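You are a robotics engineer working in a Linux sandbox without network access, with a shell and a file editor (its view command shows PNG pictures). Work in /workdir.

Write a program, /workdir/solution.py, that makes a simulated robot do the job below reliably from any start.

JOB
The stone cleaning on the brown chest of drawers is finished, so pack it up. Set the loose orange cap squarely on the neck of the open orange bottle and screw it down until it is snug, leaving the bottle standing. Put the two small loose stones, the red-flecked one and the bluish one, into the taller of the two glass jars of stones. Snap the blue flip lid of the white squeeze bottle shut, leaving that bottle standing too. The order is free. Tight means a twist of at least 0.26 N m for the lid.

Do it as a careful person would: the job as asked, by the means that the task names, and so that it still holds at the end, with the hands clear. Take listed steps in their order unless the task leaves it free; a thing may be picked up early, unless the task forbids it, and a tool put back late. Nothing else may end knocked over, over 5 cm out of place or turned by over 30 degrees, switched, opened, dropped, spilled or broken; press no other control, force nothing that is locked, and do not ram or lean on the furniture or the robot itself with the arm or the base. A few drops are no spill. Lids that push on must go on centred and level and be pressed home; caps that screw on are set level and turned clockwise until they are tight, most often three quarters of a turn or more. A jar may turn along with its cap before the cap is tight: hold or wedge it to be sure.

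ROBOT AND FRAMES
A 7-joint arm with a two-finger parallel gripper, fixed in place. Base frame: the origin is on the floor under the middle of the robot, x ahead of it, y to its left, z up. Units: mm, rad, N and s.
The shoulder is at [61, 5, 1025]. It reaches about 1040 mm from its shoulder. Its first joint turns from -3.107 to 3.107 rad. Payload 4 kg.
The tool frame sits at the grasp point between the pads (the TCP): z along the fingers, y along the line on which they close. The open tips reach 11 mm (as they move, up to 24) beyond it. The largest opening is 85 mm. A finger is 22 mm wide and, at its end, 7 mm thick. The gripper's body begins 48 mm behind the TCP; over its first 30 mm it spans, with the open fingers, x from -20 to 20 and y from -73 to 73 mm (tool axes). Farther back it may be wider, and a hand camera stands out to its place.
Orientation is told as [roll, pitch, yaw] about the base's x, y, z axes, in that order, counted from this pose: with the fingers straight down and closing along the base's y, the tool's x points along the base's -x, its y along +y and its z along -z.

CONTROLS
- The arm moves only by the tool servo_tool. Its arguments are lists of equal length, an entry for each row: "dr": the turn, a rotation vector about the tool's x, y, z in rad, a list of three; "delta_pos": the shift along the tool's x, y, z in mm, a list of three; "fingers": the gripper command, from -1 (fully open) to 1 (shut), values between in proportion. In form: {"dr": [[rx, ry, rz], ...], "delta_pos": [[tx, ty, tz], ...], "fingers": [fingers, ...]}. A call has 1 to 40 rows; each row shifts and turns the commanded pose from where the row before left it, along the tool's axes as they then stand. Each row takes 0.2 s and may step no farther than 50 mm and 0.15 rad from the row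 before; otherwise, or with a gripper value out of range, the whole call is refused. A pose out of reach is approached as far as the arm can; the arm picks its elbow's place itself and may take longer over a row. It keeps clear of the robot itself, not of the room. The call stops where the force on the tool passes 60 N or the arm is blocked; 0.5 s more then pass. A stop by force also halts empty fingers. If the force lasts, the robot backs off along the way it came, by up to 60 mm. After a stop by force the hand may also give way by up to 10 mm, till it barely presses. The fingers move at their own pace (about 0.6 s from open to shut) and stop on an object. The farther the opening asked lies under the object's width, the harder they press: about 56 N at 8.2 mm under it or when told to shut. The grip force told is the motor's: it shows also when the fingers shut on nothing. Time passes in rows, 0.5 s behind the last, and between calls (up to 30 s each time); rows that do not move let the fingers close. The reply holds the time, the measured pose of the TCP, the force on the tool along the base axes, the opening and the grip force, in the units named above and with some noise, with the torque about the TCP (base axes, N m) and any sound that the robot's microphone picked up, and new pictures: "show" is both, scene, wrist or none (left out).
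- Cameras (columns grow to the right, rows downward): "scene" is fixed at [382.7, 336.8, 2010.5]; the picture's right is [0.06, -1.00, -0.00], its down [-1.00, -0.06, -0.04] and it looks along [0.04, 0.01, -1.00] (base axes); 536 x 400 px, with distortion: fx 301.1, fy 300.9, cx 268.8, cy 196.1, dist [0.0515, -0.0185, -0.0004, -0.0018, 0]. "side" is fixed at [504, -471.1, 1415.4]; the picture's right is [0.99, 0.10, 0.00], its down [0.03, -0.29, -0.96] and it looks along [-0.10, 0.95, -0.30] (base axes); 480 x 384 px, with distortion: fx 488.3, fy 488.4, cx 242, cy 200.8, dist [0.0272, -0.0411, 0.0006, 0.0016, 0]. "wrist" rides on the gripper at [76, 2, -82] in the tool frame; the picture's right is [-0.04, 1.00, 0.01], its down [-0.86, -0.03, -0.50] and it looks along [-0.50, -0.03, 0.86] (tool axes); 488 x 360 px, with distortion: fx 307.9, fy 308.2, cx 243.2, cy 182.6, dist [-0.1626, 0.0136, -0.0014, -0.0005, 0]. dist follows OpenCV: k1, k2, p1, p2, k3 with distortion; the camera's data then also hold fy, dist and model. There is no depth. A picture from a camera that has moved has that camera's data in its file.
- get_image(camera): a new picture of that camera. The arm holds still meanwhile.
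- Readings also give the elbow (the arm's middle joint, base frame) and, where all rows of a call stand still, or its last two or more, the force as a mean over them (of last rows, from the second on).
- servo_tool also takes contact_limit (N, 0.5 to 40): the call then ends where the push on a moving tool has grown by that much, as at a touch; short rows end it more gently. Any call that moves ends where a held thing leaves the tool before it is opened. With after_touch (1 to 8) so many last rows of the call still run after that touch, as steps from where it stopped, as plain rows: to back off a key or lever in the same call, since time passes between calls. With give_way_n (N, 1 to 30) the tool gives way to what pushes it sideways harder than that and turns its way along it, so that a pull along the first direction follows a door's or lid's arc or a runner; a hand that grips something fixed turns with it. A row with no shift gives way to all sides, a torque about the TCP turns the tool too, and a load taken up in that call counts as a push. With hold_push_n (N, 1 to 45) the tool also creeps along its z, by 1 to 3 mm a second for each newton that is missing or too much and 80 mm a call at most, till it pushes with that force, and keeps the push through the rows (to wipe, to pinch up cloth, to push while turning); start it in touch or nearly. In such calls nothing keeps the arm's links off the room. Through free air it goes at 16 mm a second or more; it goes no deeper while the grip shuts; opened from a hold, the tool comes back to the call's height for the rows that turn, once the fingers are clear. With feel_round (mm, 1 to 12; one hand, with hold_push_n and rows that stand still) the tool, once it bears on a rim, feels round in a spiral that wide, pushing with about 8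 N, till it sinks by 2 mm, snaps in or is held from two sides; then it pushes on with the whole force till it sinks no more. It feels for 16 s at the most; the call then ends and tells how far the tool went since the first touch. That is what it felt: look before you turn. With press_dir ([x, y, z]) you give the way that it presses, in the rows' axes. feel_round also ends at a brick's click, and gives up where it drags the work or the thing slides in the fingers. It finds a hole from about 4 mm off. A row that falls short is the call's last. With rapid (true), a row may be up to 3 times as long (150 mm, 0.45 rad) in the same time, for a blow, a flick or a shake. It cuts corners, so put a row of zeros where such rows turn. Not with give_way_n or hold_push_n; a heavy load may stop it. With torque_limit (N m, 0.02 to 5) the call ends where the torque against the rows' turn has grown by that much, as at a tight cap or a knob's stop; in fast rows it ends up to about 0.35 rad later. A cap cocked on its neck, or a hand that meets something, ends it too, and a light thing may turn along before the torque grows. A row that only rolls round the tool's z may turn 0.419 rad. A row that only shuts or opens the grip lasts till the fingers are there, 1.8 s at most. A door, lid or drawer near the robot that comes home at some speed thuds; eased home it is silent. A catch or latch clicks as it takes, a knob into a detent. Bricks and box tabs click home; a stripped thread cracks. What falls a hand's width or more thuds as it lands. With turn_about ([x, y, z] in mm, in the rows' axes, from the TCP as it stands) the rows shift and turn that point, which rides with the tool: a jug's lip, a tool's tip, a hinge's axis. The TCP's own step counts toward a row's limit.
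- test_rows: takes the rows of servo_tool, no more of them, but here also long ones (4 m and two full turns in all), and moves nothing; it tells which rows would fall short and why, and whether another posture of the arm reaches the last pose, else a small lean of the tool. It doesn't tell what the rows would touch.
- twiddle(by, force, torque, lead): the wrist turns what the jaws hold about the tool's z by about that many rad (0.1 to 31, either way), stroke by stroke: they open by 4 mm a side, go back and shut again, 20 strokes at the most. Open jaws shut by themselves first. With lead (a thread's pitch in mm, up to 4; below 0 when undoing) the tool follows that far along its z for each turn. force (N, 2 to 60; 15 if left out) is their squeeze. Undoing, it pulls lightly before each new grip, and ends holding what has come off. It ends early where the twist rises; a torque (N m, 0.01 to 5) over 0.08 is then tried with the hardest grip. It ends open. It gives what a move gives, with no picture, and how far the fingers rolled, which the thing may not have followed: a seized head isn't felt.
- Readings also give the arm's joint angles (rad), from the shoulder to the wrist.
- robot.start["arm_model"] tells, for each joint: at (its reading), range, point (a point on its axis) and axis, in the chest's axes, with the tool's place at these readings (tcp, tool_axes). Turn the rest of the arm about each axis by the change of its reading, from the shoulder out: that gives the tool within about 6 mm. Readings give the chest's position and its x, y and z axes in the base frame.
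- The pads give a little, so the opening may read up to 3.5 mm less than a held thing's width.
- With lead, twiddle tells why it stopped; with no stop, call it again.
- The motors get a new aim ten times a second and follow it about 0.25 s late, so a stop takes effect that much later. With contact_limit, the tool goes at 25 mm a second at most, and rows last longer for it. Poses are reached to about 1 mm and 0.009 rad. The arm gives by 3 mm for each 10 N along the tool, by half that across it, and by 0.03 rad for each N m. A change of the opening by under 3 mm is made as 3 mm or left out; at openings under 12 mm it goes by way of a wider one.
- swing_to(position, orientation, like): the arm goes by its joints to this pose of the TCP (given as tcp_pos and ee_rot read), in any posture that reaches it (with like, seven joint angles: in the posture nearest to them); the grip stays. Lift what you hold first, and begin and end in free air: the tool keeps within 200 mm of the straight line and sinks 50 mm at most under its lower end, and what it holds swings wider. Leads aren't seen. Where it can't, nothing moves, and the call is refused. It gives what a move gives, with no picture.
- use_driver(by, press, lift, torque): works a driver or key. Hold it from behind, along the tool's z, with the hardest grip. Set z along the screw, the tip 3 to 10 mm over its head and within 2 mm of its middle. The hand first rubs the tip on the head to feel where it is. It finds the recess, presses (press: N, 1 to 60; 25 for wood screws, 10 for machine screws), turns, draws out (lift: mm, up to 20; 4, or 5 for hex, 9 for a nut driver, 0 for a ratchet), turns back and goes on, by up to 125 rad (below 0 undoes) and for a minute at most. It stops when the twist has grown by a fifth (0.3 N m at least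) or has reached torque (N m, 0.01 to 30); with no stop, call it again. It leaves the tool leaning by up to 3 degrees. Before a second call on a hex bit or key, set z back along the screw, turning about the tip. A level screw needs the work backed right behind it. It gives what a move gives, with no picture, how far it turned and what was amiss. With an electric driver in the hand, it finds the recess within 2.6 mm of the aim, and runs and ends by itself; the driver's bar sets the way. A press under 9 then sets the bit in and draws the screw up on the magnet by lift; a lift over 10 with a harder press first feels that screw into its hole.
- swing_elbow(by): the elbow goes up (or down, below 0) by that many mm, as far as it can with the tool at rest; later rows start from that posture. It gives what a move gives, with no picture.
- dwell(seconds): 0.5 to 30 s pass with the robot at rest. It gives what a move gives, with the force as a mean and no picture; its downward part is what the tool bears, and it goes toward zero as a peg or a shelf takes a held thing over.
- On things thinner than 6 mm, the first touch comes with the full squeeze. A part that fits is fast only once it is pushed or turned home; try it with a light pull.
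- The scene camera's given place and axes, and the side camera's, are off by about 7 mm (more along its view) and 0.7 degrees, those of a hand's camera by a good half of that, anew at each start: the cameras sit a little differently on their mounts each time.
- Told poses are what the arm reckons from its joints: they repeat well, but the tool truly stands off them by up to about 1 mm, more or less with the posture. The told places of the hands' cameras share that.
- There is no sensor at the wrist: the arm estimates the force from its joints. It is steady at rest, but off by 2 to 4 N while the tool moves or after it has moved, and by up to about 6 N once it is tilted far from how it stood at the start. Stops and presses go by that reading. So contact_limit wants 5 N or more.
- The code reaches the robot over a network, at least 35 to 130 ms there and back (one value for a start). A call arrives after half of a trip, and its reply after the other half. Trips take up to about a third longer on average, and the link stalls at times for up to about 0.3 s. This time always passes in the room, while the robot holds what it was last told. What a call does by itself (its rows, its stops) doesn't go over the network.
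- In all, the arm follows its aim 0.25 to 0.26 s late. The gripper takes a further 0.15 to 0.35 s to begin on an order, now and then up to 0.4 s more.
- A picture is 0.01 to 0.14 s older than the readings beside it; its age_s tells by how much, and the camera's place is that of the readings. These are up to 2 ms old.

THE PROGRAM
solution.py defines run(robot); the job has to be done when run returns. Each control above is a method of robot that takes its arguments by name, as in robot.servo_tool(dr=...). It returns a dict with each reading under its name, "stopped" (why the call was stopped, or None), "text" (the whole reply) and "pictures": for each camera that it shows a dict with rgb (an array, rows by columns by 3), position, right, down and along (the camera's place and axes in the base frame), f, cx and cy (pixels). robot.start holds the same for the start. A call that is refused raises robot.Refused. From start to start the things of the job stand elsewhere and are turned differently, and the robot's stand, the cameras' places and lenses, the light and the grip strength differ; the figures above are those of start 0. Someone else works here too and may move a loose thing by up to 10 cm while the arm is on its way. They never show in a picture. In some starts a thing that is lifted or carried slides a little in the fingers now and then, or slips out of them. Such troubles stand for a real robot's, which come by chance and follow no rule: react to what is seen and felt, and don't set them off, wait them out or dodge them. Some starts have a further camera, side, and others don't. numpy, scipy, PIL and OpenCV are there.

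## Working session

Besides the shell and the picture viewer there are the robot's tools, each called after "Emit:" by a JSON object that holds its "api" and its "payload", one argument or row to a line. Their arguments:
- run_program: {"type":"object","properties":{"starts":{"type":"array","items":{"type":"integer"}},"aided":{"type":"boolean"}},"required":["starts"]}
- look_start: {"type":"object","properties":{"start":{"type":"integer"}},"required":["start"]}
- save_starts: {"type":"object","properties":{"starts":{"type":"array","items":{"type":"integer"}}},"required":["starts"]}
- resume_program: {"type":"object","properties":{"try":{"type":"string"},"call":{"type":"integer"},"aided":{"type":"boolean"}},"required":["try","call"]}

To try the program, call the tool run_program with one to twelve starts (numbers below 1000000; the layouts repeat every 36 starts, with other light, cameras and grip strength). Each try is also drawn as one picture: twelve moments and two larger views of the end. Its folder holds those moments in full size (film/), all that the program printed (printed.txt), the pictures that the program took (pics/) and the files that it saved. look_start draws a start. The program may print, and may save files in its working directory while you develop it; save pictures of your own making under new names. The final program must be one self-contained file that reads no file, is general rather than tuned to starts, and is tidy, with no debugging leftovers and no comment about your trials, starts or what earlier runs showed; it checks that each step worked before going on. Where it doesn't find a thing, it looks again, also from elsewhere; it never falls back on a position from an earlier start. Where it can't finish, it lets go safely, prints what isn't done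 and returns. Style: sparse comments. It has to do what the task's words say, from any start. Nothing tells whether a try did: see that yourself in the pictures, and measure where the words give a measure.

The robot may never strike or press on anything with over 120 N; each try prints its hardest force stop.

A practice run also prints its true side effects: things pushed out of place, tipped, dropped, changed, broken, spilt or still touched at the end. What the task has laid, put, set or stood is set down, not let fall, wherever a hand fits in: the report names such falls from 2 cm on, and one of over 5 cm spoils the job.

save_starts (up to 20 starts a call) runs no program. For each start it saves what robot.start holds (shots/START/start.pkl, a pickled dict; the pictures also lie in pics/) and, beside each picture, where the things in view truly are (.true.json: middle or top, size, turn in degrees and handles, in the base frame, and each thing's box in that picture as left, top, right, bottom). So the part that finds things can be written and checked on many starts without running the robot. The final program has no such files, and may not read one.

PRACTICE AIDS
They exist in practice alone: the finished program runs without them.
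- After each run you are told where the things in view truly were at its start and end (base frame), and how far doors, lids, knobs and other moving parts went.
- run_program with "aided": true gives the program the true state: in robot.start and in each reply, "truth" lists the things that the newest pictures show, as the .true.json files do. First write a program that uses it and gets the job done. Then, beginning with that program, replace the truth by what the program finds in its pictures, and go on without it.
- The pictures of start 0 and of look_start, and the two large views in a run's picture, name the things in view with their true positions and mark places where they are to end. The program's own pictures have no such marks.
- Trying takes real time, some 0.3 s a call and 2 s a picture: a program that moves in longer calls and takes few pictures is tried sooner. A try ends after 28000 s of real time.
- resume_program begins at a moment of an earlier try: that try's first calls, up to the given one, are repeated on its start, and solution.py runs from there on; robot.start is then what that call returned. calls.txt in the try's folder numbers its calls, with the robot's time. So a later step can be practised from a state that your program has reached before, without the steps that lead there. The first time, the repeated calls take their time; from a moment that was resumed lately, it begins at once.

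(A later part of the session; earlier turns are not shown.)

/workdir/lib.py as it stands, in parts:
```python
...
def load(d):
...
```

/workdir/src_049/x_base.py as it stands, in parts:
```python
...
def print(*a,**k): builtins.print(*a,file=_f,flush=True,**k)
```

Emit:
{"api": "run_program", "payload": {
  "starts": [844449,355570,595583,195569,955554,488844]
}}

```text
start 844449: the program ran to its end; ended at 564 s after 291 calls; force stops 0; side effects: none; picture: runs/052_start844449/film.png
truly, at the start (base frame, mm): cleaner bottle middle [468.0, 23.0, 1003.0], turned 73.0 degrees; jasper stone middle [565.0, 155.0, 881.0], turned 165.0 degrees; tall jar middle [693.0, -13.0, 996.0], turned 132.0 degrees; sodalite stone middle [716.0, 296.0, 881.0], turned 18.0 degrees; cream cleanser flip lid middle [320.0, -271.0, 1117.0], turned to 106.5 degrees (shut 0.0, open 150.0); lid middle [435.0, -111.0, 883.0], turned 137.0 degrees; cream cleanser middle [343.0, -249.0, 983.0], turned 134.0 degrees; field stone middle [478.0, -249.0, 980.0], turned 40.0 degrees; field stone middle [478.0, -247.0, 950.0], turned 173.0 degrees; short jar middle [478.0, -246.0, 961.0], turned 152.0 degrees; field stone middle [477.0, -244.0, 919.0], turned -8.0 degrees; field stone middle [695.0, -12.0, 1040.0], turned -106.0 degrees; field stone middle [479.0, -245.0, 889.0], turned 178.0 degrees; field stone middle [688.0, -13.0, 1010.0], turned -70.0 degrees; field stone middle [695.0, -15.0, 980.0], turned -157.0 degrees; field stone middle [688.0, -9.0, 950.0], turned 141.0 degrees
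truly, at the end (base frame, mm): cleaner bottle middle [461.0, 27.0, 1003.0], turned 75.0 degrees; jasper stone middle [678.0, -54.0, 886.0], turned 133.0 degrees; tall jar middle [693.0, -13.0, 996.0], turned 132.0 degrees; sodalite stone middle [651.0, 6.0, 888.0], turned -134.0 degrees; cream cleanser flip lid middle [343.0, -249.0, 1101.0], turned to -0.0 degrees (shut 0.0, open 150.0); cream cleanser middle [343.0, -249.0, 983.0], turned 134.0 degrees; field stone middle [478.0, -249.0, 980.0], turned 40.0 degrees; field stone middle [478.0, -247.0, 950.0], turned 173.0 degrees; short jar middle [478.0, -246.0, 961.0], turned 152.0 degrees; lid middle [461.0, 27.0, 1128.0], turned -101.0 degrees; field stone middle [477.0, -244.0, 919.0], turned -8.0 degrees; baseball glove middle [245.0, -427.0, 953.0], turned 134.0 degrees; field stone middle [479.0, -245.0, 889.0], turned 178.0 degrees; model car middle [461.0, -374.0, 882.0], turned 134.0 degrees; mounted sketch middle [686.0, -220.0, 1043.0], turned -142.0 degrees
truly, parts that move: cream cleanser flip lid turns from 0 (shut) to 150 (open) degrees: 106.5 at the start, -0 to 106.5 on the way, -0 at the end; corner chest top drawer slides from 0 (shut) to 323 (open) mm: 0 at the start, 0 to 0 on the way, 0 at the end; piano key c eight slides from 0 (shut) to 11 (open) mm: -0 at the start, -0 to -0 on the way, -0 at the end; piano key b seven slides from 0 (shut) to 11 (open) mm: -0 at the start, -0 to -0 on the way, -0 at the end; piano key a sharp seven slides from 0 (shut) to 11 (open) mm: -0 at the start, -0 to -0 on the way, -0 at the end; piano key a seven slides from 0 (shut) to 11 (open) mm: -0 at the start, -0 to -0 on the way, -0 at the end
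orange cap: done
red-flecked stone: done
bluish stone: done
flip lid: done

start 355570: the program ran to its end; ended at 501 s after 258 calls; force stops 0; side effects: none; picture: runs/052_start355570/film.png
truly, at the start (base frame, mm): cleaner bottle middle [346.0, 393.0, 978.0], turned 148.0 degrees; jasper stone middle [222.0, 418.0, 858.0], turned -113.0 degrees; tall jar middle [300.0, 529.0, 971.0], turned -94.0 degrees; sodalite stone middle [220.0, 602.0, 857.0], turned -89.0 degrees; cream cleanser flip lid middle [755.0, 512.0, 1077.0], turned to 122.4 degrees (shut 0.0, open 150.0)
truly, at the end (base frame, mm): cleaner bottle middle [344.0, 392.0, 978.0], turned 152.0 degrees; jasper stone middle [346.0, 538.0, 865.0], turned -63.0 degrees; tall jar middle [300.0, 529.0, 971.0], turned -94.0 degrees; sodalite stone middle [288.0, 486.0, 864.0], turned -27.0 degrees; cream cleanser flip lid middle [719.0, 510.0, 1065.0], turned to -0.0 degrees (shut 0.0, open 150.0); cream cleanser middle [719.0, 510.0, 953.0], turned -85.0 degrees; field stone middle [548.0, 503.0, 955.0], turned -163.0 degrees; field stone middle [549.0, 501.0, 925.0], turned -30.0 degrees; short jar middle [548.0, 500.0, 937.0], turned -51.0 degrees; field stone middle [548.0, 498.0, 895.0], turned 149.0 degrees; field stone middle [546.0, 499.0, 865.0], turned -25.0 degrees; lid middle [344.0, 392.0, 1101.0], turned 36.0 degrees; baseball glove middle [905.0, 585.0, 930.0], turned -86.0 degrees; model car middle [707.0, 679.0, 859.0], turned -86.0 degrees; mounted sketch middle [391.0, 668.0, 1004.0], turned -6.0 degrees; field stone middle [299.0, 532.0, 1014.0], turned 27.0 degrees
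truly, parts that move: cream cleanser flip lid turns from 0 (shut) to 150 (open) degrees: 122.4 at the start, -0 to 122.4 on the way, -0 at the end; corner chest top drawer slides from 0 (shut) to 319 (open) mm: 0 at the start, 0 to 0 on the way, 0 at the end
orange cap: done
red-flecked stone: done
bluish stone: done
flip lid: done

start 595583: the program ran to its end; ended at 483 s after 253 calls; force stops 0; side effects: none; picture: runs/052_start595583/film.png
truly, at the start (base frame, mm): cleaner bottle middle [371.0, 10.0, 892.0], turned 148.0 degrees; jasper stone middle [370.0, 242.0, 782.0], turned -129.0 degrees; tall jar middle [546.0, 113.0, 886.0], turned 178.0 degrees; sodalite stone middle [364.0, 329.0, 782.0], turned -14.0 degrees; cream cleanser flip lid middle [428.0, -277.0, 988.0], turned to 105.0 degrees (shut 0.0, open 150.0); field stone middle [547.0, 115.0, 925.0], turned -60.0 degrees; wooden urn middle [480.0, 337.0, 873.0], turned -156.0 degrees; field stone middle [544.0, 111.0, 898.0], turned -25.0 degrees; field stone middle [549.0, 113.0, 871.0], turned -112.0 degrees; sock rabbit middle [625.0, 312.0, 891.0], turned -156.0 degrees; field stone middle [541.0, 113.0, 844.0], turned -173.0 degrees
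truly, at the end (base frame, mm): cleaner bottle middle [369.0, 11.0, 892.0], turned 149.0 degrees; jasper stone middle [552.0, 133.0, 950.0], turned 55.0 degrees; tall jar middle [546.0, 113.0, 886.0], turned 178.0 degrees; sodalite stone middle [506.0, 106.0, 787.0], turned -65.0 degrees; cream cleanser flip lid middle [431.0, -249.0, 973.0], turned to -0.0 degrees (shut 0.0, open 150.0); cream cleanser middle [431.0, -250.0, 870.0], turned 174.0 degrees; field stone middle [504.0, -99.0, 871.0], turned 7.0 degrees; lid middle [369.0, 11.0, 1005.0], turned -66.0 degrees; field stone middle [504.0, -97.0, 844.0], turned 140.0 degrees; short jar middle [505.0, -97.0, 855.0], turned 119.0 degrees; field stone middle [505.0, -95.0, 817.0], turned -41.0 degrees; baseball glove middle [467.0, -430.0, 847.0], turned 174.0 degrees; field stone middle [506.0, -96.0, 789.0], turned 145.0 degrees; model car middle [585.0, -269.0, 786.0], turned 174.0 degrees; mounted sketch middle [651.0, -30.0, 920.0], turned -102.0 degrees; field stone middle [548.0, 116.0, 925.0], turned -59.0 degrees
truly, parts that move: cream cleanser flip lid turns from 0 (shut) to 150 (open) degrees: 105 at the start, -0 to 105 on the way, -0 at the end; corner chest top drawer slides from 0 (shut) to 291 (open) mm: 0 at the start, 0 to 0 on the way, 0 at the end; piano key c eight slides from 0 (shut) to 10 (open) mm: -0 at the start, -0 to -0 on the way, -0 at the end; piano key b seven slides from 0 (shut) to 10 (open) mm: -0 at the start, -0 to -0 on the way, -0 at the end; piano key a sharp seven slides from 0 (shut) to 10 (open) mm: -0 at the start, -0 to -0 on the way, -0 at the end
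orange cap: done
red-flecked stone: done
bluish stone: done
flip lid: done

start 195569: the program ran to its end; ended at 492 s after 246 calls; force stops 0; side effects: none; picture: runs/052_start195569/film.png
truly, at the start (base frame, mm): cleaner bottle middle [272.0, -502.0, 892.0], turned 107.0 degrees; jasper stone middle [260.0, -413.0, 783.0], turned -144.0 degrees; tall jar middle [418.0, -416.0, 886.0], turned 171.0 degrees; sodalite stone middle [261.0, -143.0, 783.0], turned -60.0 degrees; cream cleanser flip lid middle [351.0, -792.0, 994.0], turned to 110.0 degrees (shut 0.0, open 150.0); field stone middle [420.0, -414.0, 925.0], turned -68.0 degrees; field stone middle [415.0, -418.0, 898.0], turned -32.0 degrees; field stone middle [421.0, -416.0, 871.0], turned -119.0 degrees; wooden urn middle [365.0, -171.0, 869.0], turned 175.0 degrees; field stone middle [413.0, -415.0, 844.0], turned 179.0 degrees; sock rabbit middle [487.0, -167.0, 899.0], turned -74.0 degrees; field stone middle [417.0, -417.0, 817.0], turned 167.0 degrees
truly, at the end (base frame, mm): cleaner bottle middle [273.0, -501.0, 892.0], turned 105.0 degrees; jasper stone middle [424.0, -417.0, 949.0], turned 129.0 degrees; tall jar middle [418.0, -416.0, 886.0], turned 171.0 degrees; sodalite stone middle [393.0, -386.0, 789.0], turned -155.0 degrees; cream cleanser flip lid middle [353.0, -761.0, 980.0], turned to -0.0 degrees (shut 0.0, open 150.0); cream cleanser middle [353.0, -762.0, 874.0], turned 177.0 degrees; lid middle [273.0, -501.0, 1003.0], turned -68.0 degrees; field stone middle [418.0, -572.0, 871.0], turned 19.0 degrees; field stone middle [417.0, -570.0, 844.0], turned 152.0 degrees; short jar middle [419.0, -569.0, 855.0], turned 131.0 degrees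; field stone middle [418.0, -567.0, 817.0], turned -29.0 degrees; baseball glove middle [399.0, -938.0, 847.0], turned 177.0 degrees; field stone middle [420.0, -568.0, 790.0], turned 157.0 degrees; mounted sketch middle [560.0, -555.0, 919.0], turned -88.0 degrees; model car middle [507.0, -772.0, 788.0], turned 177.0 degrees; field stone middle [420.0, -415.0, 925.0], turned -68.0 degrees
truly, parts that move: cream cleanser flip lid turns from 0 (shut) to 150 (open) degrees: 110 at the start, -0 to 110 on the way, -0 at the end; piano key a sharp seven slides from 0 (shut) to 10 (open) mm: -0 at the start, -0 to -0 on the way, -0 at the end; piano key c eight slides from 0 (shut) to 10 (open) mm: -0 at the start, -0 to -0 on the way, -0 at the end; piano key g sharp seven slides from 0 (shut) to 10 (open) mm: -0 at the start, -0 to -0 on the way, -0 at the end; piano key b seven slides from 0 (shut) to 10 (open) mm: -0 at the start, -0 to -0 on the way, -0 at the end; piano key f sharp seven slides from 0 (shut) to 10 (open) mm: -0 at the start, -0 to -0 on the way, -0 at the end; corner chest top drawer slides from 0 (shut) to 289 (open) mm: 0 at the start, 0 to 0 on the way, 0 at the end; piano key a seven slides from 0 (shut) to 10 (open) mm: -0 at the start, -0 to -0 on the way, -0 at the end
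orange cap: done
red-flecked stone: done
bluish stone: done
flip lid: done

start 955554: the program ran to its end; ended at 484 s after 247 calls; force stops 0; side effects: none; picture: runs/052_start955554/film.png
truly, at the start (base frame, mm): cleaner bottle middle [498.0, 279.0, 881.0], turned -125.0 degrees; jasper stone middle [370.0, 329.0, 773.0], turned 179.0 degrees; tall jar middle [401.0, 460.0, 875.0], turned -96.0 degrees; sodalite stone middle [259.0, 413.0, 773.0], turned 125.0 degrees; cream cleanser flip lid middle [802.0, 388.0, 995.0], turned to 102.6 degrees (shut 0.0, open 150.0)
truly, at the end (base frame, mm): cleaner bottle middle [497.0, 281.0, 881.0], turned -126.0 degrees; jasper stone middle [433.0, 488.0, 778.0], turned -41.0 degrees; tall jar middle [401.0, 460.0, 875.0], turned -96.0 degrees; sodalite stone middle [426.0, 428.0, 778.0], turned 63.0 degrees; cream cleanser flip lid middle [773.0, 388.0, 979.0], turned to -0.0 degrees (shut 0.0, open 150.0); cream cleanser middle [774.0, 388.0, 869.0], turned -91.0 degrees; field stone middle [607.0, 416.0, 860.0], turned 151.0 degrees; lid middle [497.0, 281.0, 991.0], turned 35.0 degrees; field stone middle [606.0, 415.0, 833.0], turned -76.0 degrees; short jar middle [604.0, 415.0, 844.0], turned -98.0 degrees; field stone middle [603.0, 413.0, 807.0], turned 102.0 degrees; mounted sketch middle [554.0, 562.0, 917.0], turned 0.0 degrees; field stone middle [603.0, 415.0, 780.0], turned -71.0 degrees; baseball glove middle [947.0, 439.0, 836.0], turned -91.0 degrees; model car middle [780.0, 541.0, 777.0], turned -91.0 degrees; field stone middle [399.0, 461.0, 913.0], turned 26.0 degrees
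truly, parts that move: cream cleanser flip lid turns from 0 (shut) to 150 (open) degrees: 102.6 at the start, -0 to 102.6 on the way, -0 at the end; corner chest top drawer slides from 0 (shut) to 286 (open) mm: 0 at the start, 0 to 0 on the way, 0 at the end; piano key c eight slides from 0 (shut) to 10 (open) mm: -0 at the start, -0 to -0 on the way, -0 at the end; piano key b seven slides from 0 (shut) to 10 (open) mm: -0 at the start, -0 to -0 on the way, -0 at the end
orange cap: done
red-flecked stone: done
bluish stone: done
flip lid: done

start 488844: the program ran to its end; ended at 491 s after 253 calls; force stops 0; side effects: none; picture: runs/052_start488844/film.png
truly, at the start (base frame, mm): cleaner bottle middle [367.0, 316.0, 975.0], turned 84.0 degrees; jasper stone middle [155.0, 325.0, 856.0], turned -39.0 degrees; tall jar middle [324.0, 511.0, 968.0], turned -94.0 degrees; sodalite stone middle [259.0, 379.0, 855.0], turned 137.0 degrees; cream cleanser flip lid middle [766.0, 478.0, 1056.0], turned to 142.6 degrees (shut 0.0, open 150.0)
truly, at the end (base frame, mm): cleaner bottle middle [365.0, 314.0, 975.0], turned 83.0 degrees; jasper stone middle [298.0, 548.0, 861.0], turned 23.0 degrees; tall jar middle [324.0, 511.0, 968.0], turned -94.0 degrees; sodalite stone middle [326.0, 466.0, 860.0], turned 26.0 degrees; cream cleanser flip lid middle [729.0, 476.0, 1051.0], turned to -0.0 degrees (shut 0.0, open 150.0); cream cleanser middle [729.0, 476.0, 945.0], turned -86.0 degrees; field stone middle [618.0, 533.0, 952.0], turned -157.0 degrees; field stone middle [619.0, 531.0, 922.0], turned -24.0 degrees; short jar middle [617.0, 530.0, 934.0], turned -45.0 degrees; field stone middle [618.0, 528.0, 893.0], turned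 155.0 degrees; field stone middle [616.0, 529.0, 863.0], turned -19.0 degrees; baseball glove middle [915.0, 548.0, 928.0], turned -86.0 degrees; lid middle [365.0, 314.0, 1097.0], turned 5.0 degrees; model car middle [716.0, 644.0, 860.0], turned -86.0 degrees; mounted sketch middle [438.0, 651.0, 1011.0], turned 8.0 degrees; field stone middle [318.0, 512.0, 1011.0], turned 34.0 degrees
truly, parts that move: cream cleanser flip lid turns from 0 (shut) to 150 (open) degrees: 142.6 at the start, -0 to 142.6 on the way, -0 at the end; corner chest top drawer slides from 0 (shut) to 317 (open) mm: 0 at the start, 0 to 0 on the way, 0 at the end; piano key c eight slides from 0 (shut) to 11 (open) mm: -0 at the start, -0 to -0 on the way, -0 at the end; piano key b seven slides from 0 (shut) to 11 (open) mm: -0 at the start, -0 to -0 on the way, -0 at the end
orange cap: done
red-flecked stone: done
bluish stone: done
flip lid: done
```

Emit:
{"api": "save_starts", "payload": {
  "starts": [84452,727303,844449]
}}

```text
shots/84452: start.pkl, pics/000_scene.true.json, pics/000_wrist.true.json, pics/000_side.true.json
shots/727303: start.pkl, pics/000_scene.true.json, pics/000_wrist.true.json, pics/000_side.true.json
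shots/844449: start.pkl, pics/000_scene.true.json, pics/000_wrist.true.json, pics/000_side.true.json
```

```bash
cd /workdir && python3 - <<'E'
import json,glob
for s in (84452,727303,844449):
    seen={}
    for f in glob.glob(f'shots/{s}/**/*.true.json',recursive=True):
        d=json.load(open(f))
        L=d if isinstance(d,list) else d.get('things',d)
        for t in L:
            if any(k in t['name'] for k in ('sketch','rabbit','urn','car','glove')): seen[t['name']]=([round(x) for x in t['centre']],t.get('yaw'))
    print(s,seen)
E
cmp solution.py runs/052_start488844/solution.py && cmp solution.py runs/049_start64782/solution.py && echo same file
cat runs/049_*/printed.txt runs/05[012]_*/printed.txt | sort | uniq -c
for d in runs/*_start26 runs/*_start29; do echo "== $d: $(grep -v '^#' $d/printed.txt | sort | uniq -c | tr '\n' '|' | cut -c1-420)"; done; grep -n "open(\|pickle\|truth" solution.py
```

```text
84452 {}
727303 {'sock rabbit': ([532, 402, 873], -92.0), 'wooden urn': ([403, 457, 836], 161.0), 'mounted sketch': ([618, 126, 884], -95.0)}
844449 {}
same file
     24 bluish stone: done
     24 flip lid: done
     24 orange cap: done
     24 red-flecked stone: done
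== runs/036_start26:       1 bluish stone: done|      1 flip lid: done|      1 orange cap: NOT done|      4 orange cap: the bottle's open mouth was not found|      1 orange cap: the hand fell short|      1 orange cap: the hand stopped in row 5: the force on the tool changed by as much as was asked; the commanded pose now lies on the row's line, as far along as the tool got|      1 red-flecked stone: done|
== runs/037_start26:       1 orange cap: the hand fell short|      1 red-flecked stone: the tall jar is no longer where it was seen|      1 red-flecked stone: the two jars were not found|
== runs/038_start26: 
== runs/036_start29:       1 bluish stone: NOT done|      5 bluish stone: the hand has no room at it|      1 bluish stone: too few pictures|      1 flip lid: done|      1 orange cap: NOT done|      4 orange cap: the bottle's open mouth was not found|      1 orange cap: the fingers lost the cap|      1 orange cap: the hand has no room at the bottle|      1 red-flecked stone: done|
== runs/037_start29:       1 bluish stone: NOT done|      5 bluish stone: the hand has no room at it|      1 bluish stone: too few pictures|
== runs/038_start29: 
```

View /workdir/runs/052_start844449/film.png

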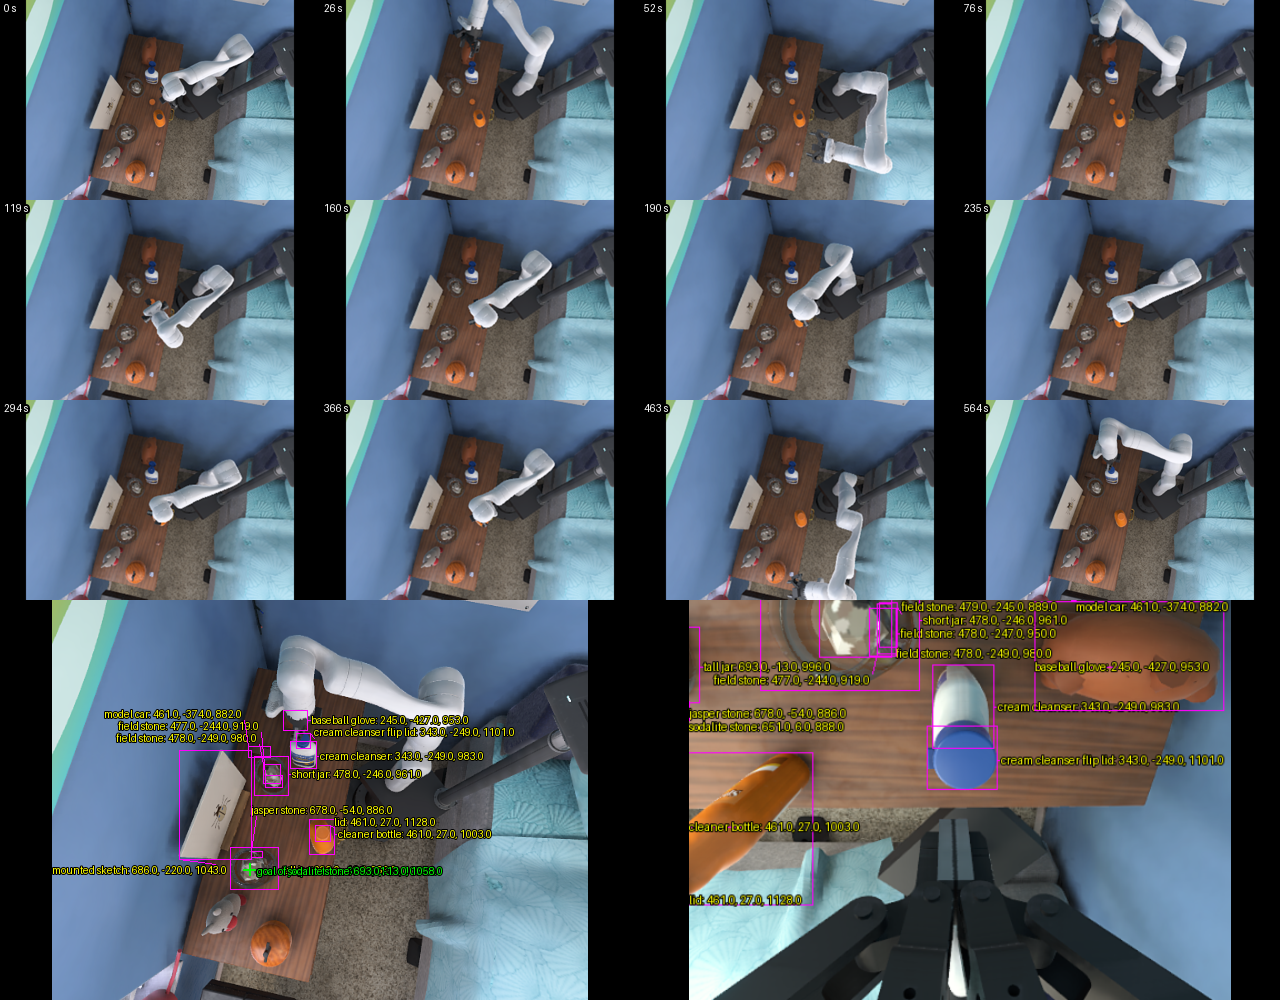

